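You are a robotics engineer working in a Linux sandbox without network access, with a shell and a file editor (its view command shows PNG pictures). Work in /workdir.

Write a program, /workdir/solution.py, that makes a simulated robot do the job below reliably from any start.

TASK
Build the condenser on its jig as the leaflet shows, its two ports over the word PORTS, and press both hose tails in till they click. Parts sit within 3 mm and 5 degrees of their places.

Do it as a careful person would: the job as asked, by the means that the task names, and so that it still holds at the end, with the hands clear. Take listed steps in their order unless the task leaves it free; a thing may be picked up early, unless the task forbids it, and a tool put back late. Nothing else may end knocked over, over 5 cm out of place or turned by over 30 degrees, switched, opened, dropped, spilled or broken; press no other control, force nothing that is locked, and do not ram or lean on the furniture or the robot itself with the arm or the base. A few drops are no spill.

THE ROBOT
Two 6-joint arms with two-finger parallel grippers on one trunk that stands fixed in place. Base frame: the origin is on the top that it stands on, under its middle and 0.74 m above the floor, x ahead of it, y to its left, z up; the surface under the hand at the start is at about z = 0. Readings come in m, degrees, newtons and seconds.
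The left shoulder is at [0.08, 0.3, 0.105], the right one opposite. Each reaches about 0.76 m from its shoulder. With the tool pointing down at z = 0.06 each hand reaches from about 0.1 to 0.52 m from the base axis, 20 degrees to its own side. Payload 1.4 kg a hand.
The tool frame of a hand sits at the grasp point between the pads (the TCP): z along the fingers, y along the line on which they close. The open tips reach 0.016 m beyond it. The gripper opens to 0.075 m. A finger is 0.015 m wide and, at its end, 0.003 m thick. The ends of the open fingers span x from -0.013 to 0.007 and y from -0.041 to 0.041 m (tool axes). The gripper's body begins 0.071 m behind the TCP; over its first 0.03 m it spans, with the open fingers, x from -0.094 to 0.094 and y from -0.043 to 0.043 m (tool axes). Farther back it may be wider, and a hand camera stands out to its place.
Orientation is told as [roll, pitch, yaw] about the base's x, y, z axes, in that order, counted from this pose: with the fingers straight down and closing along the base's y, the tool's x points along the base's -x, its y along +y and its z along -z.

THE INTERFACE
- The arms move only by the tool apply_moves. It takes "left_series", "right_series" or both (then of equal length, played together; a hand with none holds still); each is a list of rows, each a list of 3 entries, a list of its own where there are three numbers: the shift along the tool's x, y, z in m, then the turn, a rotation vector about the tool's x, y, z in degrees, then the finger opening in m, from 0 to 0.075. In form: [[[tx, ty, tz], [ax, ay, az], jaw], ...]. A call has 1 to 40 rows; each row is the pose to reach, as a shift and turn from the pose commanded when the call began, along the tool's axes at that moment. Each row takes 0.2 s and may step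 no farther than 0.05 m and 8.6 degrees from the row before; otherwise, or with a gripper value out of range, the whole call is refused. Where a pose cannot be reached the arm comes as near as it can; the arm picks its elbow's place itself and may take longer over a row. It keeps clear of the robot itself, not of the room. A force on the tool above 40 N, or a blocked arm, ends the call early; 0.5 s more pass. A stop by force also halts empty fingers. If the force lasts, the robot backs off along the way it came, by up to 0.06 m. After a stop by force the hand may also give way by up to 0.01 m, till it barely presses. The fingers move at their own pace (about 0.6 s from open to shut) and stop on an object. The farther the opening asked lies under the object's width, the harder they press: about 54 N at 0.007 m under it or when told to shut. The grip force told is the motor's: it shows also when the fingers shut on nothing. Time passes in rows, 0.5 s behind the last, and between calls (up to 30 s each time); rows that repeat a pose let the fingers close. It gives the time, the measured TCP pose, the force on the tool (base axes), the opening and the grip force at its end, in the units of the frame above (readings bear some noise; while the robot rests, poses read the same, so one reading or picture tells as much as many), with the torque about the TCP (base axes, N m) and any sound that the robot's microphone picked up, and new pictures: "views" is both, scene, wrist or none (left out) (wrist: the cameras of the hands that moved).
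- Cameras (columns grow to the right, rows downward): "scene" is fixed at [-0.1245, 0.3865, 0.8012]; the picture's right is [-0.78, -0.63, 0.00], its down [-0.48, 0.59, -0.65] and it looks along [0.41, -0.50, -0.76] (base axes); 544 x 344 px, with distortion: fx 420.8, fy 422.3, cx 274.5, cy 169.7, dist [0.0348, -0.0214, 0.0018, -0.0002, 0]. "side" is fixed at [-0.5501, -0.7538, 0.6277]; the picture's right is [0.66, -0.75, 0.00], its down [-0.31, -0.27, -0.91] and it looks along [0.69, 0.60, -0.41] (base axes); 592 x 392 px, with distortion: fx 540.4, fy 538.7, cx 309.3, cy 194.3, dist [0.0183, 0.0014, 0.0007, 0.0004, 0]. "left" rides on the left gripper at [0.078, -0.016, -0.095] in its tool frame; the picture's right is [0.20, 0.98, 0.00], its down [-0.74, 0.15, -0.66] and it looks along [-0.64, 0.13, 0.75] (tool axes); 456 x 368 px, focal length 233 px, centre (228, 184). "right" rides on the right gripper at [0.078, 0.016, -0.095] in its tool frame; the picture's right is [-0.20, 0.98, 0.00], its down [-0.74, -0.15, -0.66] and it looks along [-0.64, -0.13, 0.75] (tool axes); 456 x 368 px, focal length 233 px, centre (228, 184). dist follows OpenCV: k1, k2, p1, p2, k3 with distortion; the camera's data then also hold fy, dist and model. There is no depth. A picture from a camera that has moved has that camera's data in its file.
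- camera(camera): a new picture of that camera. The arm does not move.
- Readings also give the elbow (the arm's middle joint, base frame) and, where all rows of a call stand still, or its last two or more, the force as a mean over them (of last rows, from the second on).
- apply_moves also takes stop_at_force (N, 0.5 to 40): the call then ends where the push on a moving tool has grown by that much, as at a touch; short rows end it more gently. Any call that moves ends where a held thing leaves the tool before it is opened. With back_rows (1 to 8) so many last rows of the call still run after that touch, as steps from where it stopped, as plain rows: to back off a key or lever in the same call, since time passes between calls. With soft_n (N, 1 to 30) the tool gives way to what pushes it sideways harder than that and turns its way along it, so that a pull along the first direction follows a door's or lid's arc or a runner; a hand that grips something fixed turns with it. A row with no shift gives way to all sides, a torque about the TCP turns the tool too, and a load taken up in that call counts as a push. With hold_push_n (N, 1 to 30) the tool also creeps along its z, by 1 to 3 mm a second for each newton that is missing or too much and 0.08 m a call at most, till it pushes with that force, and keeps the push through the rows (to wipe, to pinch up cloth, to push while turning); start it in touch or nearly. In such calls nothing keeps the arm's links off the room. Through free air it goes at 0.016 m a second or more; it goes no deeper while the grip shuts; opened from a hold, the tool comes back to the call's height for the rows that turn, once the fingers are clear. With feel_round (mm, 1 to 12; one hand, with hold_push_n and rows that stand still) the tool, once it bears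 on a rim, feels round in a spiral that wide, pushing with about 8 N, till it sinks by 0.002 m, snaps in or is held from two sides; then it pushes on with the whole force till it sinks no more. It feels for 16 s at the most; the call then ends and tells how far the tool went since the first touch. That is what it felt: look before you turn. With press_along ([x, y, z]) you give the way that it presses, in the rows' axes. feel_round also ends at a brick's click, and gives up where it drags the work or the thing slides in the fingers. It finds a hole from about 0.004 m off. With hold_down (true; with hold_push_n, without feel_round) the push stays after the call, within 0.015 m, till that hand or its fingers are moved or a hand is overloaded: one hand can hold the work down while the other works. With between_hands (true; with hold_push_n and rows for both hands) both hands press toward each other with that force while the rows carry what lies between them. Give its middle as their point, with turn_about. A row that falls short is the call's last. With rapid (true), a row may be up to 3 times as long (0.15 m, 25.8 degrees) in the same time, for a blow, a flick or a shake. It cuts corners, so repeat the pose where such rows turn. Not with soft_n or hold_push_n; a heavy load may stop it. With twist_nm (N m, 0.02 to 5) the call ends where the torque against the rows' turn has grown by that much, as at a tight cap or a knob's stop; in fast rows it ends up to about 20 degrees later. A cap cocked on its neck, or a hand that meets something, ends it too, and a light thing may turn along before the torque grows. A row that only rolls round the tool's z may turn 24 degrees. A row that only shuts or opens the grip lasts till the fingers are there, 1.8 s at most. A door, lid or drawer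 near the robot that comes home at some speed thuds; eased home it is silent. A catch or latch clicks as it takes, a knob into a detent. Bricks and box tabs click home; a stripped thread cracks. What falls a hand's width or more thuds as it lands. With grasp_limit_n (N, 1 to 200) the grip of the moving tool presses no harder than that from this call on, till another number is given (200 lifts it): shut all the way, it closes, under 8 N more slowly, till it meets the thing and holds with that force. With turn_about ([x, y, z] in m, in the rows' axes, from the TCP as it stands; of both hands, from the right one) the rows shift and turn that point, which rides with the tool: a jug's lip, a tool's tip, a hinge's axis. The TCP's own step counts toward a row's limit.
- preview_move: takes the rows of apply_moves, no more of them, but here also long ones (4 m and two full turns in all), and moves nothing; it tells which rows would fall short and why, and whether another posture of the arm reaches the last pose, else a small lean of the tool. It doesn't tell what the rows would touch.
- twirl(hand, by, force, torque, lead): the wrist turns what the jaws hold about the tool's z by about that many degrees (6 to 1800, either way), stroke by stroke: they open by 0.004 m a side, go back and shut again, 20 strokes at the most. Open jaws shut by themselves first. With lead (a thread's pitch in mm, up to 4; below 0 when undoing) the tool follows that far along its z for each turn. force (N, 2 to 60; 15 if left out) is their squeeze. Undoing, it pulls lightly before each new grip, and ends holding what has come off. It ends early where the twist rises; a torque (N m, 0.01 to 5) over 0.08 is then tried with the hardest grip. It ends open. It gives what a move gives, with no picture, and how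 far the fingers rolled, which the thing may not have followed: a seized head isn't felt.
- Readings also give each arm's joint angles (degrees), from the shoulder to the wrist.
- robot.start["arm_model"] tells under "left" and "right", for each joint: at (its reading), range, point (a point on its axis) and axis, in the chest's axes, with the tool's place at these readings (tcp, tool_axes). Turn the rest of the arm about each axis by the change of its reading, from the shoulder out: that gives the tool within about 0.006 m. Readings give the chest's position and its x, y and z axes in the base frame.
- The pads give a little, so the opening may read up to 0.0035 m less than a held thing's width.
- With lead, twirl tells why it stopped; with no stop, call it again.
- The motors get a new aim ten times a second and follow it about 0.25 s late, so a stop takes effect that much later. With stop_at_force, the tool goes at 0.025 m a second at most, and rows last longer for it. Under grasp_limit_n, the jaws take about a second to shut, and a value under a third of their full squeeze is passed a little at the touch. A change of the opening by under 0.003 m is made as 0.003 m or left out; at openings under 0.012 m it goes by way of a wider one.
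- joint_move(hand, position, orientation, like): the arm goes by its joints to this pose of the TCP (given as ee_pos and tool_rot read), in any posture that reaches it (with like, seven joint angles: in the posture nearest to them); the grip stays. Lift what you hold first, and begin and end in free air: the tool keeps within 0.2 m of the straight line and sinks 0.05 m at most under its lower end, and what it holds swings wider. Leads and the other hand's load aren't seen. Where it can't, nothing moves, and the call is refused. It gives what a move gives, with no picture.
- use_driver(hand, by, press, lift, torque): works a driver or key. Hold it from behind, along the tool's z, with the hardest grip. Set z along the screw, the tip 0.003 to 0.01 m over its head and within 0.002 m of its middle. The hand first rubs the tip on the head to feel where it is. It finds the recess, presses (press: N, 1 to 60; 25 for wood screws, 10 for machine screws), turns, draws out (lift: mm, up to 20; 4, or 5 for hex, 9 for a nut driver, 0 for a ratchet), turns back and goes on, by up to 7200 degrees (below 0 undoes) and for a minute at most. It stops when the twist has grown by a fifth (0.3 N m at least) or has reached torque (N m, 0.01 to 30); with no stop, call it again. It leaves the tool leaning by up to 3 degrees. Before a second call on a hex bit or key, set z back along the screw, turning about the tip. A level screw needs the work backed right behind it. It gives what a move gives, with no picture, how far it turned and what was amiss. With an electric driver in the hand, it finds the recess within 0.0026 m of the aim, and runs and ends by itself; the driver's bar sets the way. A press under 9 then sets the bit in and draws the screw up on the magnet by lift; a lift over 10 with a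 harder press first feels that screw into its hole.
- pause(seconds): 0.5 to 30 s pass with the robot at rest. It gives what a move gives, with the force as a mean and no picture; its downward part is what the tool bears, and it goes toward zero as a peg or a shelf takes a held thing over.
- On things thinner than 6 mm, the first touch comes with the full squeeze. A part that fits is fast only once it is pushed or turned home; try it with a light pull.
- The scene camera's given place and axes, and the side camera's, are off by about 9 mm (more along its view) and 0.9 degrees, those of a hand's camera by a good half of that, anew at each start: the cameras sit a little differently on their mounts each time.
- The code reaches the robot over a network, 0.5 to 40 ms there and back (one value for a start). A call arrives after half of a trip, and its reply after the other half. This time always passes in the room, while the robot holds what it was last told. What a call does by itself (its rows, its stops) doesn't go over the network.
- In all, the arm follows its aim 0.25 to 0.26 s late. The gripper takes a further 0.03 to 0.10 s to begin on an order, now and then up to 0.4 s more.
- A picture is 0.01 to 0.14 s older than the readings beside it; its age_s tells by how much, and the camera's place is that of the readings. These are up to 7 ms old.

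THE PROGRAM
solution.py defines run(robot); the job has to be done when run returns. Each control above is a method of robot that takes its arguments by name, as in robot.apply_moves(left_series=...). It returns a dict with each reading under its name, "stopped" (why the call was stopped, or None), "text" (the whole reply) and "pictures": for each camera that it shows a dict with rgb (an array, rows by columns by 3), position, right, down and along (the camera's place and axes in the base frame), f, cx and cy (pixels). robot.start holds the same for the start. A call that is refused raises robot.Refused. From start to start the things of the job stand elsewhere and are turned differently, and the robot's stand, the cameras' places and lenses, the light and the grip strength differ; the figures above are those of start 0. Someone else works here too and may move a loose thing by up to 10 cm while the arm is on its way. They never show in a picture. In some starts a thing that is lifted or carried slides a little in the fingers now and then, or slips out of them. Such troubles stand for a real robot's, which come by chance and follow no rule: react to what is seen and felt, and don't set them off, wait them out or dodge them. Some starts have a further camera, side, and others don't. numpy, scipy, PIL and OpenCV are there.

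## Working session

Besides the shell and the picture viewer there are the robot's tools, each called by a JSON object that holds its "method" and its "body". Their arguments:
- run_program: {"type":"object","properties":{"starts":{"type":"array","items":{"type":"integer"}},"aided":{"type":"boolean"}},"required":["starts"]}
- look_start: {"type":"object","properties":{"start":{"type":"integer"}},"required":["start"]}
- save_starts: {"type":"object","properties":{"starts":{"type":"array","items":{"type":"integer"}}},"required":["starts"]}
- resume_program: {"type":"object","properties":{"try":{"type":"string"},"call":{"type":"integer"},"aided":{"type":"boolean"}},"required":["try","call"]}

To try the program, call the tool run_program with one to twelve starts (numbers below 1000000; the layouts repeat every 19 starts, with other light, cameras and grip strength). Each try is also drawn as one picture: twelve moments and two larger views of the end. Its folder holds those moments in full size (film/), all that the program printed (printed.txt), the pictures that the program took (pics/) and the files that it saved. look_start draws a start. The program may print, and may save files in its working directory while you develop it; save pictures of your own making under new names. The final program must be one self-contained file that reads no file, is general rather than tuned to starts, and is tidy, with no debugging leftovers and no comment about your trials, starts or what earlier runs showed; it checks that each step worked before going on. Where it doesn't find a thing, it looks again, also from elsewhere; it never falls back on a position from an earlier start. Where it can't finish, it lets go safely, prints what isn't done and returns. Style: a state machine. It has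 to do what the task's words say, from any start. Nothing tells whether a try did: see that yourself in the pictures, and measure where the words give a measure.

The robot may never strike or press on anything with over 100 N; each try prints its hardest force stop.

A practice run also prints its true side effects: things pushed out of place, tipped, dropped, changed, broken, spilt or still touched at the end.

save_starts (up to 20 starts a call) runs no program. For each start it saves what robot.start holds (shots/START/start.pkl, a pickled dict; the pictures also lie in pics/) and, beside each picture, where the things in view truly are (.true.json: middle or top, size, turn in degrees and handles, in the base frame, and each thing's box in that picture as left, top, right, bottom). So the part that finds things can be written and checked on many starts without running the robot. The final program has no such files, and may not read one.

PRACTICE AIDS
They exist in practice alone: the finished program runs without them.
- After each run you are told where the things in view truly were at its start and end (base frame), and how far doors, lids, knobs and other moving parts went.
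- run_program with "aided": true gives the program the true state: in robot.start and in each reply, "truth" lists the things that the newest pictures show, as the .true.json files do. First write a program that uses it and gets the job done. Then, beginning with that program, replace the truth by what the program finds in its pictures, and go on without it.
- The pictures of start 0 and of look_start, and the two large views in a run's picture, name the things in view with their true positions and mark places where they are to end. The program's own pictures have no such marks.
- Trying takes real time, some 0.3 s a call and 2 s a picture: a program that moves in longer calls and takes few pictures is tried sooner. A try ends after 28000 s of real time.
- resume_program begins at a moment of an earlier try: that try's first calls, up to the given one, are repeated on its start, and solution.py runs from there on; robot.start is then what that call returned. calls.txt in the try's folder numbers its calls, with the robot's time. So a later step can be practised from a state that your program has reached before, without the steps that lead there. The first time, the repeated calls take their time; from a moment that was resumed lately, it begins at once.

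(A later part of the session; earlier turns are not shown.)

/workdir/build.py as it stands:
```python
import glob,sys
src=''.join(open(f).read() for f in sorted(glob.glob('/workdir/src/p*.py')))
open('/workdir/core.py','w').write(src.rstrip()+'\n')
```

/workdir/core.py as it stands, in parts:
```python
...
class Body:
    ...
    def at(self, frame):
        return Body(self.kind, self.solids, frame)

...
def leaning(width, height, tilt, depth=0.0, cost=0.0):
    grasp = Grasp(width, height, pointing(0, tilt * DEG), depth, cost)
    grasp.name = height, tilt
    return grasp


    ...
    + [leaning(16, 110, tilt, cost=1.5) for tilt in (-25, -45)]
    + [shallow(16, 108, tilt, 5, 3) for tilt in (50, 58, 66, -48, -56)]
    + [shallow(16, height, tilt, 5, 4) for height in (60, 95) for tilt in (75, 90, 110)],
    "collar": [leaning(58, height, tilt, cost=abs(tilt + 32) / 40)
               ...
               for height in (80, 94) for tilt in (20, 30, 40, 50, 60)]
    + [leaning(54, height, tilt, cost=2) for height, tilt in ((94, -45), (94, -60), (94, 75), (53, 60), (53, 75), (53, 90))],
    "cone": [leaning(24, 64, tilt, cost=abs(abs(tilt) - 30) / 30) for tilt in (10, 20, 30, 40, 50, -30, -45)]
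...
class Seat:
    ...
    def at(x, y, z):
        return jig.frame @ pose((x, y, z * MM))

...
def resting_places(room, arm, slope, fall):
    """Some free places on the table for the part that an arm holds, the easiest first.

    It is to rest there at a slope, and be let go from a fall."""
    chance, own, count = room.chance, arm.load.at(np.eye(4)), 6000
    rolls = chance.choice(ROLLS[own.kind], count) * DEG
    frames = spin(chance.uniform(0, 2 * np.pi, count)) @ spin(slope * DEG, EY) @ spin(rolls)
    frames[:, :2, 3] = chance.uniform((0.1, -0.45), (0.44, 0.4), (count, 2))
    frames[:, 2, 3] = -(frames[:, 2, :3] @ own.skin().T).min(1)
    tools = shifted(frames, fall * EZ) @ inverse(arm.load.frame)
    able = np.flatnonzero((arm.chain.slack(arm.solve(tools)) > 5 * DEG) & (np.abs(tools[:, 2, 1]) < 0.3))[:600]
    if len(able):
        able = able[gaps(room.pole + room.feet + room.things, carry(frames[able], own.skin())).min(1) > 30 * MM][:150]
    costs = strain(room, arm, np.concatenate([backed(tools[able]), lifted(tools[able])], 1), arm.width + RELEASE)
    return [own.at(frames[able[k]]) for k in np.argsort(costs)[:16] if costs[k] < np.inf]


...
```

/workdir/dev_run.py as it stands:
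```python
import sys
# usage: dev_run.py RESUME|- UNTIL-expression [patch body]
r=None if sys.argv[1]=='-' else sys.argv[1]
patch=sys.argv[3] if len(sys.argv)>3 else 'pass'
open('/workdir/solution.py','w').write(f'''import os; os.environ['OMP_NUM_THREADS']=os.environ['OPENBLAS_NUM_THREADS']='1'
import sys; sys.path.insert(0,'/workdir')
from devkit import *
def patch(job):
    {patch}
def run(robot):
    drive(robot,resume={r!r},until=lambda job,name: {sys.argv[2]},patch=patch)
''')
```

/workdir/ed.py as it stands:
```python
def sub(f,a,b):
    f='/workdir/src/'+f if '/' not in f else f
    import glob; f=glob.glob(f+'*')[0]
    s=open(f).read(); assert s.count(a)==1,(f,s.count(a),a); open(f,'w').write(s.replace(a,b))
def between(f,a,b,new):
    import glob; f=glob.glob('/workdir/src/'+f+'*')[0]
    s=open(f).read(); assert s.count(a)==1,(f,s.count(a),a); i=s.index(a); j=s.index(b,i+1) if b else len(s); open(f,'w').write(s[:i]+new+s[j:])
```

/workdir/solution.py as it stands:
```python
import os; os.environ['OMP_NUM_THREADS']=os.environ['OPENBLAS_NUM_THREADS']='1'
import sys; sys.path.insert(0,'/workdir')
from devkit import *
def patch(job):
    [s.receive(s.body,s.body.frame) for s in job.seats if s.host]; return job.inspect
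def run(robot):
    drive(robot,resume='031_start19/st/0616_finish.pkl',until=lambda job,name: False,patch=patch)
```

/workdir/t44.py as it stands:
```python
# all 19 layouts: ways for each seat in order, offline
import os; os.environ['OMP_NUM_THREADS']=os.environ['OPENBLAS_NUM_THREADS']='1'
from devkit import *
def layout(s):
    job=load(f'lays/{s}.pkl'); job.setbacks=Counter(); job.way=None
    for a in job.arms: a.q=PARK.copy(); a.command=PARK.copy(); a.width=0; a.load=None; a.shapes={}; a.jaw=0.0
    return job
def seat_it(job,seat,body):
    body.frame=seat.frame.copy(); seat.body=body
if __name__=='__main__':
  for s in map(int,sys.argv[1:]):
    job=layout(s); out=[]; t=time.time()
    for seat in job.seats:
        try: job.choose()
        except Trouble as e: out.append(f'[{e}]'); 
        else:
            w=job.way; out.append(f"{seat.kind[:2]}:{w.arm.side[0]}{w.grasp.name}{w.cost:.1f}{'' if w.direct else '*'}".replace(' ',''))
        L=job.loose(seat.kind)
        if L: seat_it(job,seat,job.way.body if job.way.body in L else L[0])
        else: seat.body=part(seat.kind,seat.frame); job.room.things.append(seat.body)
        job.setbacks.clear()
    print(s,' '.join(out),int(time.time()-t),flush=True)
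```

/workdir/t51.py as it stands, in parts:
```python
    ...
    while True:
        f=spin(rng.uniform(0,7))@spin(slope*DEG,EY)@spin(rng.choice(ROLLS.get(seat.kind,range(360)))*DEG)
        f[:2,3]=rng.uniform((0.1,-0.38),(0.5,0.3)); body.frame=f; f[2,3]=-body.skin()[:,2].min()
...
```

```bash
cd /workdir && python3 - <<'E'
from ed import *
sub('p8','for tilt in (50, 58, 66, -48, -56)]','for tilt in (58, 66, 78, 90, -48, -60, -75)]')
sub('p8','for height in (60, 95) for tilt in (75, 90, 110)],','for height in (60, 95) for tilt in (75, 110, -60)],')
sub('p8','''    + [leaning(54, height, tilt, cost=2) for height, tilt in ((94, -45), (94, -60), (94, 75), (53, 60), (53, 75), (53, 90))],''',
'''    + [leaning(54, 53, tilt, cost=2) for tilt in (-50, -60, 68, 90)]
    + [leaning(54, 99, tilt, cost=3) for tilt in (-45, -60, -75, 75, 90)],''')
sub('p8','''    return [own.at(frames[able[k]]) for k in np.argsort(costs)[:16] if costs[k] < np.inf]''',
'''    order = np.argsort(costs + 0.5 * chance.uniform(size=len(costs)))
    return [own.at(frames[able[k]]) for k in order[:20] if costs[k] < np.inf]''')
sub('p8','"""Some free places on the table for the part that an arm holds, the easiest first.','"""Some free places on the table for the part that an arm holds, easy ones first.')
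E
python3 build.py; sed -i 's/ROLLS.get(seat.kind,range(360))/ROLLS[seat.kind]/' t51.py; (timeout 560 python3 t51.py 3 60 3 0 2 > /tmp/a.txt & timeout 560 python3 t51.py 4 60 5 5 9 > /tmp/b.txt; wait); cat /tmp/a.txt /tmp/b.txt | awk '{print $2}' | sort | uniq -c; cat /tmp/a.txt /tmp/b.txt | sort -k2,2 -s | grep -E "down|NO"
```

```text
     20 cone
     40 jacket
     60 tube
9 cone 9 sl109 at [472. -46.] az 107 gap 4: r(11,145)4.0 down(90,0) l(64,-45)2.2 OK 6
13 cone 9 sl109 at [ 459. -289.] az 103 gap 67: r(11,115)3.6 down(90,0) l(64,-45)1.2 OK 7
14 jacket 5 sl90 at [ 193. -326.] az -8 gap 20: r(53,90)2.9 down(90,0) l(53,-50)3.8 OK 13
2 jacket 5 sl90 at [311.  99.] az -79 gap 29: l(53,90)3.0 down(90,0) l(53,68)3.9 OK 15
12 jacket 5 sl90 at [ 459. -133.] az -159 gap 24: r(53,-50)3.0 down(0,0) r(80,40)0.8 OK 15
1 jacket 5 sl90 at [ 257. -290.] az -23 gap 26: r(53,90)3.2 down(90,0) l(53,-50)4.0 OK 12
5 jacket 5 sl90 at [ 398. -296.] az 15 gap 39: r(53,90)2.9 down(90,0) l(53,-60)3.9 OK 11
1 jacket 5 sl90 at [ 430. -228.] az -35 gap 39: r(53,-50)3.0 down(0,0) r(80,40)0.8 OK 14
12 jacket 5 sl90 at [ 480. -308.] az -66 gap 35: r(53,90)2.9 down(90,0) l(53,-50)3.7 OK 14
1 jacket 5 sl90 at [ 391. -378.] az -85 gap 111: r(53,-50)3.0 down(0,0) r(80,40)0.8 OK 13
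16 jacket 5 sl90 at [ 441. -137.] az 57 gap 29: r(53,-50)2.9 down(0,0) r(80,40)0.9 OK 14
7 jacket 5 sl90 at [ 300. -316.] az -45 gap 108: r(53,90)2.9 down(90,0) l(53,-60)3.9 OK 12
2 jacket 5 sl90 at [ 457. -363.] az -83 gap 65: r(53,90)2.8 down(90,0) l(53,68)4.1 OK 14
16 jacket 5 sl90 at [ 334. -245.] az 24 gap 34: r(53,90)2.9 down(90,0) r(53,-60)4.8 OK 13
7 jacket 5 sl90 at [ 426. -349.] az 137 gap 100: r(53,90)2.9 down(90,0) l(53,-60)3.9 OK 12
4 jacket 5 sl90 at [ 460. -314.] az -89 gap 64: r(53,90)3.1 down(90,0) l(53,68)3.9 OK 13
16 tube 0 sl90 at [ 451. -310.] az -56 gap 90: r(95,110)5.8 down(90,0) r(108,58)4.7 OK 10
13 tube 0 sl90 at [ 397. -116.] az -148 gap 13: NOWAY 2
5 tube 3 sl90 at [ 475. -294.] az -145 gap 17: NOWAY 1
14 tube 3 sl90 at [ 388. -175.] az 49 gap 4: r(95,110)5.9 down(90,0) r(108,58)6.9 OK 8
3 tube 0 sl90 at [ 417. -367.] az 48 gap 11: NOWAY 2
13 tube 3 sl90 at [135. 172.] az -132 gap 30: l(95,110)5.7 down(90,0) l(108,78)6.9 OK 7
```

```bash
cd /workdir && python3 dev_run.py - "False" "seed=int(abs(job.arms[0].q.sum())*1e7)%100000; r=np.random.default_rng(seed); inject(job,[r.integers(4),r.choice([5,5,4,8]),r.choice([6,7,9])],seed)"; cat > ov.sh <<'E'
#!/bin/bash
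# overview of a batch
for d in runs/$1_*; do echo "== ${d#runs/}: $(grep -E '^\*\*|!!|Error|put down' $d/log.txt | sed 's/\*\* trouble: //; s/the commanded.*//; s/!! injected //' | cut -c1-90 | tr '\n' ';')  aside: $(grep aside $d/log.txt | awk '{printf "%s ",$2}') push: $(grep -E 'push.*True' $d/log.txt | awk '{printf "%s ",$2}') moved $(grep -c MOVED $d/log.txt)"; done
E
chmod +x ov.sh
```

```text
(no output)
```

{"method": "run_program", "body": {"starts": [21,22,23,24,25,26,28,38,48,49,50,53]}}

```text
start 21: the program ran to its end; ended at 3075 s after 1310 calls; force stops 1, the hardest at 40 N; side effects: none; picture: runs/033_start21/film.png
truly, at the start (base frame, m): vapour tube middle [0.37, 0.259, 0.076], turned -75.0 degrees; vapour tube middle [0.382, 0.213, 0.076], turned -75.0 degrees; vapour tube middle [0.395, 0.166, 0.076], turned -75.0 degrees; vapour tube middle [0.407, 0.12, 0.076], turned -75.0 degrees; drilled collar middle [0.211, 0.226, 0.016], turned -50.0 degrees; drilled collar middle [0.249, 0.025, 0.016], turned -39.0 degrees; water jacket middle [0.361, -0.25, 0.053], turned -82.0 degrees; copper cone middle [0.182, -0.237, 0.033], turned -19.0 degrees; brass hose tail middle [0.267, -0.215, 0.01], turned 17.0 degrees; brass hose tail middle [0.344, -0.326, 0.01], turned 9.0 degrees; peg board middle [0.388, 0.19, 0.021], turned -75.0 degrees; leaflet middle [0.608, -0.094, 0.133], turned -104.0 degrees
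truly, at the end (base frame, m): vapour tube middle [0.33, -0.11, 0.082], turned -78.0 degrees; vapour tube middle [0.351, -0.09, 0.082], turned -34.0 degrees; vapour tube middle [0.33, -0.09, 0.082], turned 11.0 degrees; vapour tube middle [0.351, -0.11, 0.082], turned -146.0 degrees; drilled collar middle [0.211, 0.226, 0.016], turned -50.0 degrees; drilled collar middle [0.341, -0.1, 0.028], turned 90.0 degrees; water jacket middle [0.339, -0.09, 0.082], turned 14.0 degrees; copper cone middle [0.182, -0.237, 0.033], turned -19.0 degrees; brass hose tail middle [0.243, -0.223, 0.01], turned 4.0 degrees; brass hose tail middle [0.279, -0.121, 0.021], turned 85.0 degrees; peg board middle [0.388, 0.189, 0.021], turned -75.0 degrees; leaflet middle [0.608, -0.094, 0.133], turned -104.0 degrees
calls 1310 seated 6 wall 4500

start 22: the program ran to its end; ended at 3273 s after 1553 calls; force stops 0; side effects: none; picture: runs/033_start22/film.png
truly, at the start (base frame, m): vapour tube middle [0.426, 0.138, 0.076], turned -73.0 degrees; vapour tube middle [0.441, 0.092, 0.076], turned -73.0 degrees; vapour tube middle [0.455, 0.046, 0.076], turned -73.0 degrees; vapour tube middle [0.469, 0.001, 0.076], turned -73.0 degrees; drilled collar middle [0.181, -0.091, 0.016], turned -143.0 degrees; drilled collar middle [0.327, 0.176, 0.016], turned 79.0 degrees; water jacket middle [0.412, -0.306, 0.053], turned -28.0 degrees; copper cone middle [0.579, -0.504, 0.033], turned 34.0 degrees; brass hose tail middle [0.227, -0.202, 0.01], turned 31.0 degrees; brass hose tail middle [0.317, -0.411, 0.01], turned 12.0 degrees; peg board middle [0.448, 0.069, 0.021], turned -73.0 degrees; leaflet middle [0.649, -0.173, 0.133], turned -85.0 degrees
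truly, at the end (base frame, m): vapour tube middle [0.35, -0.14, 0.082], turned 169.0 degrees; vapour tube middle [0.301, -0.059, 0.016], turned 8.0 degrees; vapour tube middle [0.35, -0.16, 0.082], turned -146.0 degrees; vapour tube middle [0.33, -0.16, 0.082], turned -124.0 degrees; drilled collar middle [0.34, -0.15, 0.028], turned 0.0 degrees; drilled collar middle [0.34, -0.15, 0.137], turned 1.0 degrees; water jacket middle [0.331, -0.151, 0.082], turned -90.0 degrees; copper cone middle [0.341, -0.15, 0.171], turned 93.0 degrees; brass hose tail middle [0.282, -0.151, 0.107], turned 90.0 degrees; brass hose tail middle [0.282, -0.151, 0.057], turned 90.0 degrees; peg board middle [0.441, 0.073, 0.021], turned -74.0 degrees; leaflet middle [0.649, -0.173, 0.133], turned -85.0 degrees
calls 1553 seated 10 wall 5146

start 23: the program ran to its end; ended at 2314 s after 1026 calls; force stops 0; side effects: none; picture: runs/033_start23/film.png
truly, at the start (base frame, m): vapour tube middle [0.399, 0.256, 0.076], turned -78.0 degrees; vapour tube middle [0.409, 0.209, 0.076], turned -78.0 degrees; vapour tube middle [0.418, 0.162, 0.076], turned -78.0 degrees; vapour tube middle [0.428, 0.115, 0.076], turned -78.0 degrees; drilled collar middle [0.142, -0.192, 0.016], turned 42.0 degrees; drilled collar middle [0.456, -0.001, 0.016], turned 42.0 degrees; water jacket middle [0.411, -0.234, 0.053], turned -66.0 degrees; copper cone middle [0.32, -0.449, 0.033], turned 140.0 degrees; brass hose tail middle [0.262, -0.242, 0.01], turned -8.0 degrees; brass hose tail middle [0.179, -0.347, 0.01], turned -1.0 degrees; peg board middle [0.414, 0.186, 0.021], turned -78.0 degrees; leaflet middle [0.647, -0.196, 0.133], turned -88.0 degrees
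truly, at the end (base frame, m): vapour tube middle [0.33, -0.11, 0.082], turned -79.0 degrees; vapour tube middle [0.33, -0.09, 0.082], turned 72.0 degrees; vapour tube middle [0.351, -0.09, 0.082], turned -79.0 degrees; vapour tube middle [0.351, -0.11, 0.082], turned -160.0 degrees; drilled collar middle [0.34, -0.1, 0.028], turned -1.0 degrees; drilled collar middle [0.34, -0.1, 0.137], turned -87.0 degrees; water jacket middle [0.331, -0.1, 0.082], turned -90.0 degrees; copper cone middle [0.341, -0.1, 0.171], turned -160.0 degrees; brass hose tail middle [0.282, -0.1, 0.057], turned 90.0 degrees; brass hose tail middle [0.282, -0.1, 0.107], turned -90.0 degrees; peg board middle [0.413, 0.186, 0.021], turned -79.0 degrees; leaflet middle [0.647, -0.196, 0.133], turned -88.0 degrees
calls 1026 seated 10 wall 3373

start 24: the program ran to its end; ended at 1900 s after 875 calls; force stops 0; side effects: none; picture: runs/033_start24/film.png
truly, at the start (base frame, m): vapour tube middle [0.413, 0.195, 0.076], turned -68.0 degrees; vapour tube middle [0.43, 0.151, 0.076], turned -68.0 degrees; vapour tube middle [0.448, 0.106, 0.076], turned -68.0 degrees; vapour tube middle [0.466, 0.061, 0.076], turned -68.0 degrees; drilled collar middle [0.165, 0.037, 0.016], turned 76.0 degrees; drilled collar middle [0.274, 0.157, 0.016], turned 137.0 degrees; water jacket middle [0.381, -0.29, 0.053], turned -50.0 degrees; copper cone middle [0.181, -0.066, 0.033], turned 44.0 degrees; brass hose tail middle [0.255, -0.21, 0.01], turned 24.0 degrees; brass hose tail middle [0.264, -0.277, 0.01], turned 10.0 degrees; peg board middle [0.439, 0.128, 0.021], turned -68.0 degrees; leaflet middle [0.637, -0.105, 0.133], turned -85.0 degrees
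truly, at the end (base frame, m): vapour tube middle [0.33, -0.11, 0.082], turned -68.0 degrees; vapour tube middle [0.33, -0.09, 0.082], turned -33.0 degrees; vapour tube middle [0.407, 0.063, 0.019], turned -69.0 degrees; vapour tube middle [0.35, -0.11, 0.082], turned -112.0 degrees; drilled collar middle [0.34, -0.1, 0.028], turned 0.0 degrees; drilled collar middle [0.34, -0.1, 0.137], turned 91.0 degrees; water jacket middle [0.331, -0.1, 0.082], turned -90.0 degrees; copper cone middle [0.34, -0.1, 0.171], turned 24.0 degrees; brass hose tail middle [0.282, -0.1, 0.057], turned -90.0 degrees; brass hose tail middle [0.282, -0.1, 0.107], turned 90.0 degrees; peg board middle [0.438, 0.127, 0.021], turned -69.0 degrees; leaflet middle [0.637, -0.105, 0.133], turned -85.0 degrees
calls 875 seated 10 wall 3039

start 25: the program ran to its end; ended at 2282 s after 837 calls; force stops 0; side effects: none; picture: runs/033_start25/film.png
truly, at the start (base frame, m): vapour tube middle [0.494, 0.166, 0.076], turned -119.0 degrees; vapour tube middle [0.471, 0.124, 0.076], turned -119.0 degrees; vapour tube middle [0.448, 0.083, 0.076], turned -119.0 degrees; vapour tube middle [0.424, 0.041, 0.076], turned -119.0 degrees; drilled collar middle [0.309, -0.01, 0.016], turned 31.0 degrees; drilled collar middle [0.216, 0.187, 0.016], turned 76.0 degrees; water jacket middle [0.348, -0.32, 0.053], turned -39.0 degrees; copper cone middle [0.231, -0.232, 0.033], turned 99.0 degrees; brass hose tail middle [0.231, -0.31, 0.01], turned 40.0 degrees; brass hose tail middle [0.254, -0.404, 0.01], turned -10.0 degrees; peg board middle [0.459, 0.103, 0.021], turned -119.0 degrees; leaflet middle [0.652, -0.165, 0.133], turned -89.0 degrees
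truly, at the end (base frame, m): vapour tube middle [0.129, 0.365, 0.008], turned -27.0 degrees; vapour tube middle [0.35, -0.14, 0.082], turned 105.0 degrees; vapour tube middle [0.35, -0.16, 0.082], turned 179.0 degrees; vapour tube middle [0.33, -0.16, 0.082], turned -149.0 degrees; drilled collar middle [0.309, -0.01, 0.016], turned 31.0 degrees; drilled collar middle [0.216, 0.187, 0.016], turned 76.0 degrees; water jacket middle [0.348, -0.32, 0.053], turned -39.0 degrees; copper cone middle [0.231, -0.232, 0.033], turned 99.0 degrees; brass hose tail middle [0.231, -0.31, 0.01], turned 40.0 degrees; brass hose tail middle [0.254, -0.404, 0.01], turned -10.0 degrees; peg board middle [0.46, 0.105, 0.021], turned -119.0 degrees; leaflet middle [0.652, -0.165, 0.133], turned -89.0 degrees
calls 837 seated 3 wall 3106

start 26: the program ran to its end; ended at 3109 s after 1253 calls; force stops 0; side effects: none; picture: runs/033_start26/film.png
truly, at the start (base frame, m): vapour tube middle [0.462, 0.196, 0.076], turned -89.0 degrees; vapour tube middle [0.462, 0.148, 0.076], turned -89.0 degrees; vapour tube middle [0.463, 0.1, 0.076], turned -89.0 degrees; vapour tube middle [0.464, 0.052, 0.076], turned -89.0 degrees; drilled collar middle [0.455, 0.289, 0.016], turned -161.0 degrees; drilled collar middle [0.245, 0.15, 0.016], turned 115.0 degrees; water jacket middle [0.432, -0.305, 0.053], turned -45.0 degrees; copper cone middle [0.167, -0.072, 0.033], turned 63.0 degrees; brass hose tail middle [0.191, -0.194, 0.01], turned 5.0 degrees; brass hose tail middle [0.151, -0.245, 0.01], turned -4.0 degrees; peg board middle [0.463, 0.124, 0.021], turned -89.0 degrees; leaflet middle [0.633, -0.237, 0.133], turned -91.0 degrees
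truly, at the end (base frame, m): vapour tube middle [0.33, -0.11, 0.082], turned -90.0 degrees; vapour tube middle [0.33, -0.09, 0.082], turned 146.0 degrees; vapour tube middle [0.351, -0.09, 0.082], turned -79.0 degrees; vapour tube middle [0.351, -0.11, 0.082], turned -148.0 degrees; drilled collar middle [0.341, -0.1, 0.028], turned -90.0 degrees; drilled collar middle [0.329, 0.108, 0.016], turned 139.0 degrees; water jacket middle [0.331, -0.1, 0.082], turned -90.0 degrees; copper cone middle [0.167, -0.072, 0.033], turned 63.0 degrees; brass hose tail middle [0.109, -0.243, 0.01], turned 75.0 degrees; brass hose tail middle [0.282, -0.1, 0.057], turned -90.0 degrees; peg board middle [0.46, 0.122, 0.021], turned -89.0 degrees; leaflet middle [0.633, -0.237, 0.133], turned -91.0 degrees
calls 1253 seated 7 wall 4040

start 28: the program ran to its end; ended at 1818 s after 834 calls; force stops 0; side effects: none; picture: runs/033_start28/film.png
truly, at the start (base frame, m): vapour tube middle [0.45, 0.204, 0.076], turned -94.0 degrees; vapour tube middle [0.447, 0.156, 0.076], turned -94.0 degrees; vapour tube middle [0.444, 0.108, 0.076], turned -94.0 degrees; vapour tube middle [0.441, 0.06, 0.076], turned -94.0 degrees; drilled collar middle [0.089, 0.102, 0.016], turned -50.0 degrees; drilled collar middle [0.216, 0.089, 0.016], turned -36.0 degrees; water jacket middle [0.352, -0.283, 0.053], turned -42.0 degrees; copper cone middle [0.432, -0.401, 0.033], turned 174.0 degrees; brass hose tail middle [0.262, -0.248, 0.01], turned 17.0 degrees; brass hose tail middle [0.264, -0.375, 0.01], turned -1.0 degrees; peg board middle [0.445, 0.132, 0.021], turned -94.0 degrees; leaflet middle [0.618, 0.023, 0.133], turned -97.0 degrees
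truly, at the end (base frame, m): vapour tube middle [0.35, -0.09, 0.082], turned 178.0 degrees; vapour tube middle [0.33, -0.09, 0.082], turned 79.0 degrees; vapour tube middle [0.351, -0.11, 0.082], turned -169.0 degrees; vapour tube middle [0.33, -0.11, 0.082], turned -122.0 degrees; drilled collar middle [0.34, -0.1, 0.028], turned 1.0 degrees; drilled collar middle [0.341, -0.1, 0.137], turned 178.0 degrees; water jacket middle [0.331, -0.1, 0.082], turned -90.0 degrees; copper cone middle [0.341, -0.1, 0.171], turned -89.0 degrees; brass hose tail middle [0.282, -0.1, 0.107], turned 90.0 degrees; brass hose tail middle [0.282, -0.1, 0.057], turned 90.0 degrees; peg board middle [0.443, 0.132, 0.021], turned -93.0 degrees; leaflet middle [0.618, 0.023, 0.133], turned -97.0 degrees
calls 834 seated 10 wall 2920

start 38: the program ran to its end; ended at 2202 s after 943 calls; force stops 0; side effects: none; picture: runs/033_start38/film.png
truly, at the start (base frame, m): vapour tube middle [0.326, 0.166, 0.076], turned -77.0 degrees; vapour tube middle [0.337, 0.119, 0.076], turned -77.0 degrees; vapour tube middle [0.348, 0.072, 0.076], turned -77.0 degrees; vapour tube middle [0.359, 0.026, 0.076], turned -77.0 degrees; drilled collar middle [0.373, -0.068, 0.016], turned 119.0 degrees; drilled collar middle [0.098, 0.101, 0.016], turned -172.0 degrees; water jacket middle [0.286, -0.241, 0.053], turned -86.0 degrees; copper cone middle [0.106, -0.096, 0.033], turned 105.0 degrees; brass hose tail middle [0.154, -0.169, 0.01], turned 27.0 degrees; brass hose tail middle [0.165, -0.301, 0.01], turned -33.0 degrees; peg board middle [0.342, 0.096, 0.021], turned -77.0 degrees; leaflet middle [0.551, -0.027, 0.133], turned -90.0 degrees
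truly, at the end (base frame, m): vapour tube middle [0.251, -0.04, 0.082], turned -55.0 degrees; vapour tube middle [0.251, -0.06, 0.082], turned -169.0 degrees; vapour tube middle [0.23, -0.06, 0.082], turned -81.0 degrees; vapour tube middle [0.319, -0.009, 0.008], turned -173.0 degrees; drilled collar middle [0.24, -0.05, 0.137], turned -1.0 degrees; drilled collar middle [0.24, -0.05, 0.028], turned 0.0 degrees; water jacket middle [0.231, -0.051, 0.082], turned -90.0 degrees; copper cone middle [0.24, -0.05, 0.171], turned 103.0 degrees; brass hose tail middle [0.182, -0.051, 0.057], turned 90.0 degrees; brass hose tail middle [0.182, -0.051, 0.107], turned -90.0 degrees; peg board middle [0.342, 0.096, 0.021], turned -76.0 degrees; leaflet middle [0.556, -0.026, 0.133], turned -89.0 degrees
calls 943 seated 10 wall 3368

start 48: the program ran to its end; ended at 2119 s after 972 calls; force stops 0; side effects: none; picture: runs/033_start48/film.png
truly, at the start (base frame, m): vapour tube middle [0.222, 0.206, 0.076], turned -62.0 degrees; vapour tube middle [0.244, 0.163, 0.076], turned -62.0 degrees; vapour tube middle [0.266, 0.121, 0.076], turned -62.0 degrees; vapour tube middle [0.288, 0.078, 0.076], turned -62.0 degrees; drilled collar middle [0.325, 0.332, 0.016], turned -6.0 degrees; drilled collar middle [0.13, -0.086, 0.016], turned 73.0 degrees; water jacket middle [0.425, -0.242, 0.053], turned -96.0 degrees; copper cone middle [0.397, -0.12, 0.033], turned 96.0 degrees; brass hose tail middle [0.189, -0.175, 0.01], turned -21.0 degrees; brass hose tail middle [0.269, -0.349, 0.01], turned 18.0 degrees; peg board middle [0.255, 0.142, 0.021], turned -62.0 degrees; leaflet middle [0.58, 0.054, 0.133], turned -81.0 degrees
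truly, at the end (base frame, m): vapour tube middle [0.3, -0.04, 0.082], turned -146.0 degrees; vapour tube middle [0.28, -0.04, 0.082], turned -11.0 degrees; vapour tube middle [0.3, -0.06, 0.082], turned -147.0 degrees; vapour tube middle [0.28, -0.06, 0.082], turned -56.0 degrees; drilled collar middle [0.29, -0.05, 0.028], turned -90.0 degrees; drilled collar middle [0.291, -0.05, 0.137], turned 180.0 degrees; water jacket middle [0.281, -0.05, 0.082], turned -90.0 degrees; copper cone middle [0.291, -0.05, 0.171], turned 119.0 degrees; brass hose tail middle [0.232, -0.051, 0.057], turned -90.0 degrees; brass hose tail middle [0.232, -0.051, 0.107], turned 90.0 degrees; peg board middle [0.255, 0.142, 0.021], turned -63.0 degrees; leaflet middle [0.58, 0.054, 0.133], turned -81.0 degrees
calls 972 seated 10 wall 3264

start 49: the program ran to its end; ended at 1680 s after 751 calls; force stops 0; side effects: none; picture: runs/033_start49/film.png
truly, at the start (base frame, m): vapour tube middle [0.343, 0.321, 0.076], turned -112.0 degrees; vapour tube middle [0.325, 0.276, 0.076], turned -112.0 degrees; vapour tube middle [0.307, 0.231, 0.076], turned -103.0 degrees; vapour tube middle [0.29, 0.187, 0.076], turned -112.0 degrees; drilled collar middle [0.454, 0.057, 0.016], turned 36.0 degrees; drilled collar middle [0.183, 0.237, 0.016], turned 117.0 degrees; water jacket middle [0.359, -0.196, 0.053], turned -46.0 degrees; copper cone middle [0.293, -0.32, 0.033], turned 32.0 degrees; brass hose tail middle [0.245, -0.148, 0.01], turned 36.0 degrees; brass hose tail middle [0.191, -0.218, 0.01], turned 13.0 degrees; peg board middle [0.316, 0.254, 0.021], turned -112.0 degrees; leaflet middle [0.644, -0.03, 0.133], turned -92.0 degrees
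truly, at the end (base frame, m): vapour tube middle [0.33, -0.01, 0.082], turned 169.0 degrees; vapour tube middle [0.025, 0.573, 0.008], turned -48.0 degrees; vapour tube middle [0.351, 0.01, 0.082], turned -101.0 degrees; vapour tube middle [0.35, -0.01, 0.082], turned 180.0 degrees; drilled collar middle [0.34, 0.0, 0.028], turned -91.0 degrees; drilled collar middle [0.341, 0.0, 0.137], turned 1.0 degrees; water jacket middle [0.331, 0.0, 0.082], turned -90.0 degrees; copper cone middle [0.341, 0.001, 0.171], turned -121.0 degrees; brass hose tail middle [0.282, 0.0, 0.057], turned 90.0 degrees; brass hose tail middle [0.282, 0.0, 0.107], turned 90.0 degrees; peg board middle [0.318, 0.252, 0.021], turned -110.0 degrees; leaflet middle [0.644, -0.03, 0.133], turned -92.0 degrees
calls 751 seated 10 wall 2744

start 50: the program ran to its end; ended at 1867 s after 837 calls; force stops 0; side effects: none; picture: runs/033_start50/film.png
truly, at the start (base frame, m): vapour tube middle [0.384, 0.172, 0.076], turned -65.0 degrees; vapour tube middle [0.404, 0.129, 0.076], turned -65.0 degrees; vapour tube middle [0.424, 0.085, 0.076], turned -65.0 degrees; vapour tube middle [0.444, 0.042, 0.076], turned -65.0 degrees; drilled collar middle [0.167, 0.048, 0.016], turned 22.0 degrees; drilled collar middle [0.24, 0.298, 0.016], turned 0.0 degrees; water jacket middle [0.42, -0.235, 0.053], turned -72.0 degrees; copper cone middle [0.298, -0.347, 0.033], turned -98.0 degrees; brass hose tail middle [0.087, -0.076, 0.01], turned 21.0 degrees; brass hose tail middle [0.28, -0.164, 0.01], turned -6.0 degrees; peg board middle [0.414, 0.107, 0.021], turned -65.0 degrees; leaflet middle [0.599, -0.05, 0.133], turned -90.0 degrees
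truly, at the end (base frame, m): vapour tube middle [0.522, 0.091, 0.055], turned -34.0 degrees; vapour tube middle [0.301, -0.06, 0.082], turned -146.0 degrees; drilled collar middle [0.291, -0.05, 0.137], turned 179.0 degrees; drilled collar middle [0.29, -0.05, 0.028], turned -90.0 degrees; water jacket middle [0.281, -0.051, 0.082], turned 91.0 degrees; copper cone middle [0.291, -0.05, 0.171], turned -77.0 degrees; brass hose tail middle [0.232, -0.051, 0.107], turned 91.0 degrees; brass hose tail middle [0.232, -0.051, 0.057], turned -89.0 degrees; peg board middle [0.414, 0.107, 0.021], turned -66.0 degrees; leaflet middle [0.599, -0.05, 0.133], turned -90.0 degrees
calls 837 seated 10 wall 2879

start 53: the program ran to its end; ended at 3021 s after 1234 calls; force stops 0; side effects: none; picture: runs/033_start53/film.png
truly, at the start (base frame, m): vapour tube middle [0.358, 0.14, 0.076], turned -79.0 degrees; vapour tube middle [0.367, 0.093, 0.076], turned -79.0 degrees; vapour tube middle [0.376, 0.046, 0.076], turned -79.0 degrees; vapour tube middle [0.385, -0.001, 0.076], turned -79.0 degrees; drilled collar middle [0.195, -0.121, 0.016], turned -60.0 degrees; drilled collar middle [0.54, 0.053, 0.016], turned 105.0 degrees; water jacket middle [0.369, -0.299, 0.053], turned -67.0 degrees; copper cone middle [0.231, -0.246, 0.033], turned -71.0 degrees; brass hose tail middle [0.284, -0.309, 0.01], turned -7.0 degrees; brass hose tail middle [0.146, -0.371, 0.01], turned -22.0 degrees; leaflet middle [0.608, -0.284, 0.133], turned -106.0 degrees; peg board middle [0.371, 0.069, 0.021], turned -79.0 degrees
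truly, at the end (base frame, m): vapour tube middle [0.35, -0.14, 0.082], turned -56.0 degrees; vapour tube middle [0.35, -0.16, 0.082], turned -162.0 degrees; vapour tube middle [0.379, 0.026, 0.024], turned -59.0 degrees; vapour tube middle [0.33, -0.16, 0.082], turned -124.0 degrees; drilled collar middle [0.34, -0.15, 0.137], turned -89.0 degrees; drilled collar middle [0.34, -0.15, 0.028], turned 179.0 degrees; water jacket middle [0.33, -0.15, 0.082], turned -90.0 degrees; copper cone middle [0.341, -0.151, 0.171], turned -20.0 degrees; brass hose tail middle [0.282, -0.15, 0.057], turned 90.0 degrees; brass hose tail middle [0.282, -0.15, 0.107], turned -90.0 degrees; leaflet middle [0.608, -0.284, 0.133], turned -106.0 degrees; peg board middle [0.371, 0.069, 0.021], turned -79.0 degrees
calls 1234 seated 10 wall 4194
```

```bash
cd /workdir && ls && cat ov.sh && ./ov.sh 033 2>&1 | head -200
```

```text
__pycache__
ba.py
build.py
chk.py
core.py
dev.py
dev_run.py
devkit.py
dims.py
e1.py
e2.py
e3.py
e4.py
ed.py
fitm.py
kin.py
lay.py
lays
mont.py
opt_survey.py
ov.sh
pics
plot.py
runs
sfm.py
shots
solution.py
src
src_028
src_029
src_031
start0
t1.py
t10.py
t11.py
t12.py
t13.py
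t14.py
t15.py
t16.py
t17.py
t18.py
t19.py
t2.py
t20.py
t21.py
t22.py
t23.py
t24.py
t25.py
t26.py
t3.py
t30.py
t31.py
t32.py
t33.py
t34.py
t35.py
t36.py
t37.py
t4.py
t40.py
t41.py
t42.py
t43.py
t44.py
t45.py
t46.py
t47.py
t48.py
t5.py
t50.py
t51.py
t52.py
t6.py
t7.py
t8.py
t9.py
v
#!/bin/bash
# overview of a batch
for d in runs/$1_*; do echo "== ${d#runs/}: $(grep -E '^\*\*|!!|Error|put down' $d/log.txt | sed 's/\*\* trouble: //; s/the commanded.*//; s/!! injected //' | cut -c1-90 | tr '\n' ';')  aside: $(grep aside $d/log.txt | awk '{printf "%s ",$2}') push: $(grep -E 'push.*True' $d/log.txt | awk '{printf "%s ",$2}') moved $(grep -c MOVED $d/log.txt)"; done
== 033_start21: drop tube [319.35 185.93 81.75] [0.04 -0.53 0.85];the tube has slipped out of the fingers;the tube has slipped out of the fingers;drop jacket [322.15 -230.57 66.15] [-0.02 -0.34 0.94];the jacket has slipped out of the fingers;the jacket is not where it was;the jacket is not in the fingers;  put down [0.43 -0.44 0] [0 0 1] 0.47 0;the lower hose tail does not click;the lower hose tail does not click;  put down [0.27 0.14 0.01] [-0.48 -0.88 0] 1.78 0;!! drive 981 stopped in row 3 (left hand): the force on the tool passed its limit at 40 N ;the lower hose tail does not click;the lower hose tail does not click;there is no room to put the tail down;there is no room to put the tail down;there is no room to put the tail down;the lower hose tail does not click;the lower hose tail does not click;  put down [0.15 0.11 0.01] [0.97 -0.24 0] 1.82 0.01;the lower hose tail does not click;the lower hose tail does not click;  aside:  push:  moved 10
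== 033_start22: drop tube [527.46 143.02 114.37] [-0.5 -0.58 0.64];the tube has slipped out of the fingers;a tube is not seen in its seat;the lower collar does not go in;the right arm cannot reach;the right arm cannot reach;the right arm cannot reach;the right arm cannot reach;  put down [0.3 0.09 0.01] [-0.79 -0.62 0] 1.73 0;drop tail [254.34 -225.15 102] [-0.92 -0.38 -0.02];the tail has slipped out of the fingers;!! drive 1044 stopped in row 4 (left hand): the arm was blocked; ;the upper hose tail does not click;!! drive 1104 stopped in row 4 (left hand): the arm was blocked; ;the upper hose tail does not click;  put down [0.31 0.27 0.01] [-0.15 0.99 0] 1.71 0;drop collar [357.93 141.21 66.33] [-0.46 0.02 0.89];the collar has slipped out of the fingers;  aside: 0.26 -3.48 0.22 0.55  push: 24 27  moved 9
== 033_start23: drop tube [376.99 259.62 128.72] [0.3 -0.5 0.81];the tube has slipped out of the fingers;the tube has slipped out of the fingers;the tube has slipped out of the fingers;drop collar [431.06 -0.11 89.38] [-0.33 0.34 0.88];the collar has slipped out of the fingers;the collar has slipped out of the fingers;  put down [0.19 -0.24 0.01] [-0.47 0.88 0] 1.83 0;drop tail [246.93 -340.67 81.27] [-0.92 -0.38 -0.07];the tail has slipped out of the fingers;  put down [0.27 0.2 0.01] [0.13 0.99 0] 1.72 0;  aside: 0.32 -1.43 0.26 -0.29  push: 24 24  moved 1
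== 033_start24: drop tube [538.68 136.41 99.2] [-0.47 -0.35 0.81];the tube has slipped out of the fingers;drop tail [307.6 -210.99 102.62] [-0.64 -0.44 -0.63];the tail has slipped out of the fingers;  put down [0.36 -0.37 0.01] [-0.61 -0.79 0] 1.87 0.01;the collar has slipped out of the fingers;drop collar [285.7 133.63 102.54] [0.12 0.55 0.83];the collar has slipped out of the fingers;  aside: 0.01 0.08 -0.14  push: 24 24  moved 1
== 033_start25: the tube is not in the fingers;drop tube [463.43 103.69 135.78] [0.18 0.6 0.78];the tube has slipped out of the fingers;there is no way to take a tube;there is no way to take a tube;there is no way to take a tube;there is no way to take a tube;there is no way to take a tube;there is no way to take a tube;there is no way to take a tube;there is no way to take a tube;there is no way to take a tube;  aside:  push:  moved 2
== 033_start26: drop tube [453.97 211.23 129.47] [-0.01 -0.75 0.66];the tube has slipped out of the fingers;drop collar [284.64 113.57 61.13] [-0.73 -0.27 0.63];the collar has slipped out of the fingers;the jacket is not where it was;drop tail [230.86 -229.59 76.71] [-0.89 -0.08 0.44];the tail has slipped out of the fingers;  put down [0.19 0.1 0.01] [-0.76 0.65 0] 1.89 0;there is no way to take the upper hose tail;there is no way to take the upper hose tail;there is no way to take the upper hose tail;there is no way to take the upper hose tail;there is no way to take the upper hose tail;there is no way to take the upper hose tail;there is no way to take the upper hose tail;there is no way to take the upper hose tail;there is no way to take the upper hose tail;there is no way to take the upper hose tail;  aside: 0.2  push: 21  moved 1
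== 033_start28: drop tube [464.44 111.2 113.45] [-0.46 0.31 0.83];the tube has slipped out of the fingers;drop collar [218.31 86.93 93.87] [-0.54 -0.36 0.76];the collar has slipped out of the fingers;the jacket is not where it was;drop cone [473.95 -435.48 100.03] [-0.29 0.55 0.79];the cone has slipped out of the fingers;  aside: 0.62 1.31 0.33 0.13  push: 21 24  moved 2
== 033_start38: drop tube [385.96 -94.84 82.4] [-0.14 0.48 0.86];the tube has slipped out of the fingers;the tube is not in the fingers;the collar is not where it was;!! drive 362 None time_s: 835.6 left_ee_pos: [0.3773, 0.2997, 0.2396] left_tool_rot: [-0.4;the right arm was stopped;drop collar [77.92 94.57 84.73] [-0.2 0.15 0.97];the collar has slipped out of the fingers;  put down [0.23 -0.45 0.01] [0.51 0.86 0] 1.72 0;drop tail [190.36 -374.09 80.01] [-0.65 0.46 -0.61];the tail has slipped out of the fingers;the collar has slipped out of the fingers;  aside: 0.36 -1.42 -0.21 0.53  push: 21 24  moved 3
== 033_start48: drop tube [146.4 156.52 124.92] [0.54 -0.13 0.83];the tube has slipped out of the fingers;drop collar [104.69 -118.44 99.71] [0.23 -0.23 0.95];the collar has slipped out of the fingers;drop cone [407.38 -159.32 86.99] [-0.61 0.13 0.78];the cone has slipped out of the fingers;the cone is not where it was;  put down [0.42 -0.25 0.03] [0.25 0.97 0] 1.64 0.01;the cone is not where it was;  aside: -0.26 0.16 0.37  push: 21 24  moved 3
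== 033_start49: drop tube [401.06 310.07 140.08] [-0.63 -0.38 0.68];the tube has slipped out of the fingers;  put down [0.42 -0.26 0.01] [-0.3 0.95 0] 1.79 0;drop collar [235.74 200.75 75.74] [-0.38 0.69 0.62];the collar has slipped out of the fingers;drop cone [358.64 -229.11 110.68] [-0.53 -0.48 0.7];the cone has slipped out of the fingers;  aside: 0.61 2.53 -2.18 -0.15 -0.29  push: 24 27  moved 3
== 033_start50: not enough values to unpack (expected 2, got 0) ^^^^^^^^^^;ValueError: not enough values to unpack (expected 2, got 0);drop tube [531.53 85.17 132.93] [-0.7 0.22 0.68];the tube has slipped out of the fingers;drop jacket [416.99 -214.32 64.35] [-0.01 -0.52 0.85];the jacket has slipped out of the fingers;  put down [0.4 -0.39 0.03] [0.02 1 0] 1.65 0;drop tail [125.31 -87.02 106.35] [-0.74 -0.35 0.57];the tail has slipped out of the fingers;  aside: -0.34 -0.31 1  push: 24 24  moved 0
== 033_start53: drop tube [457.01 64.7 138.81] [-0.75 -0.14 0.65];the tube has slipped out of the fingers;the tube is not in the fingers;there is no way to take a tube;a tube is not found;a tube is not found;a tube is not found;there is no way to take a tube;a tube is not found;  put down [0.25 0.01 0] [0 0 1] 3.53 0;  put down [0.18 0.03 0.01] [-0.83 0.56 0] 1.84 0;drop tail [218.86 -367.61 94.56] [-0.68 0.59 -0.45];the tail has slipped out of the fingers;  put down [0.16 -0.02 0.01] [0.98 -0.19 0] 1.8 0;drop collar [199.9 -87.66 86.72] [0.35 -0.74 0.58];the collar has slipped out of the fingers;  aside: 1.39 0.93 0.51 -1.18 -0.68 -2.85 -3.36 -0.64 0.13  push: 21 24  moved 0
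```

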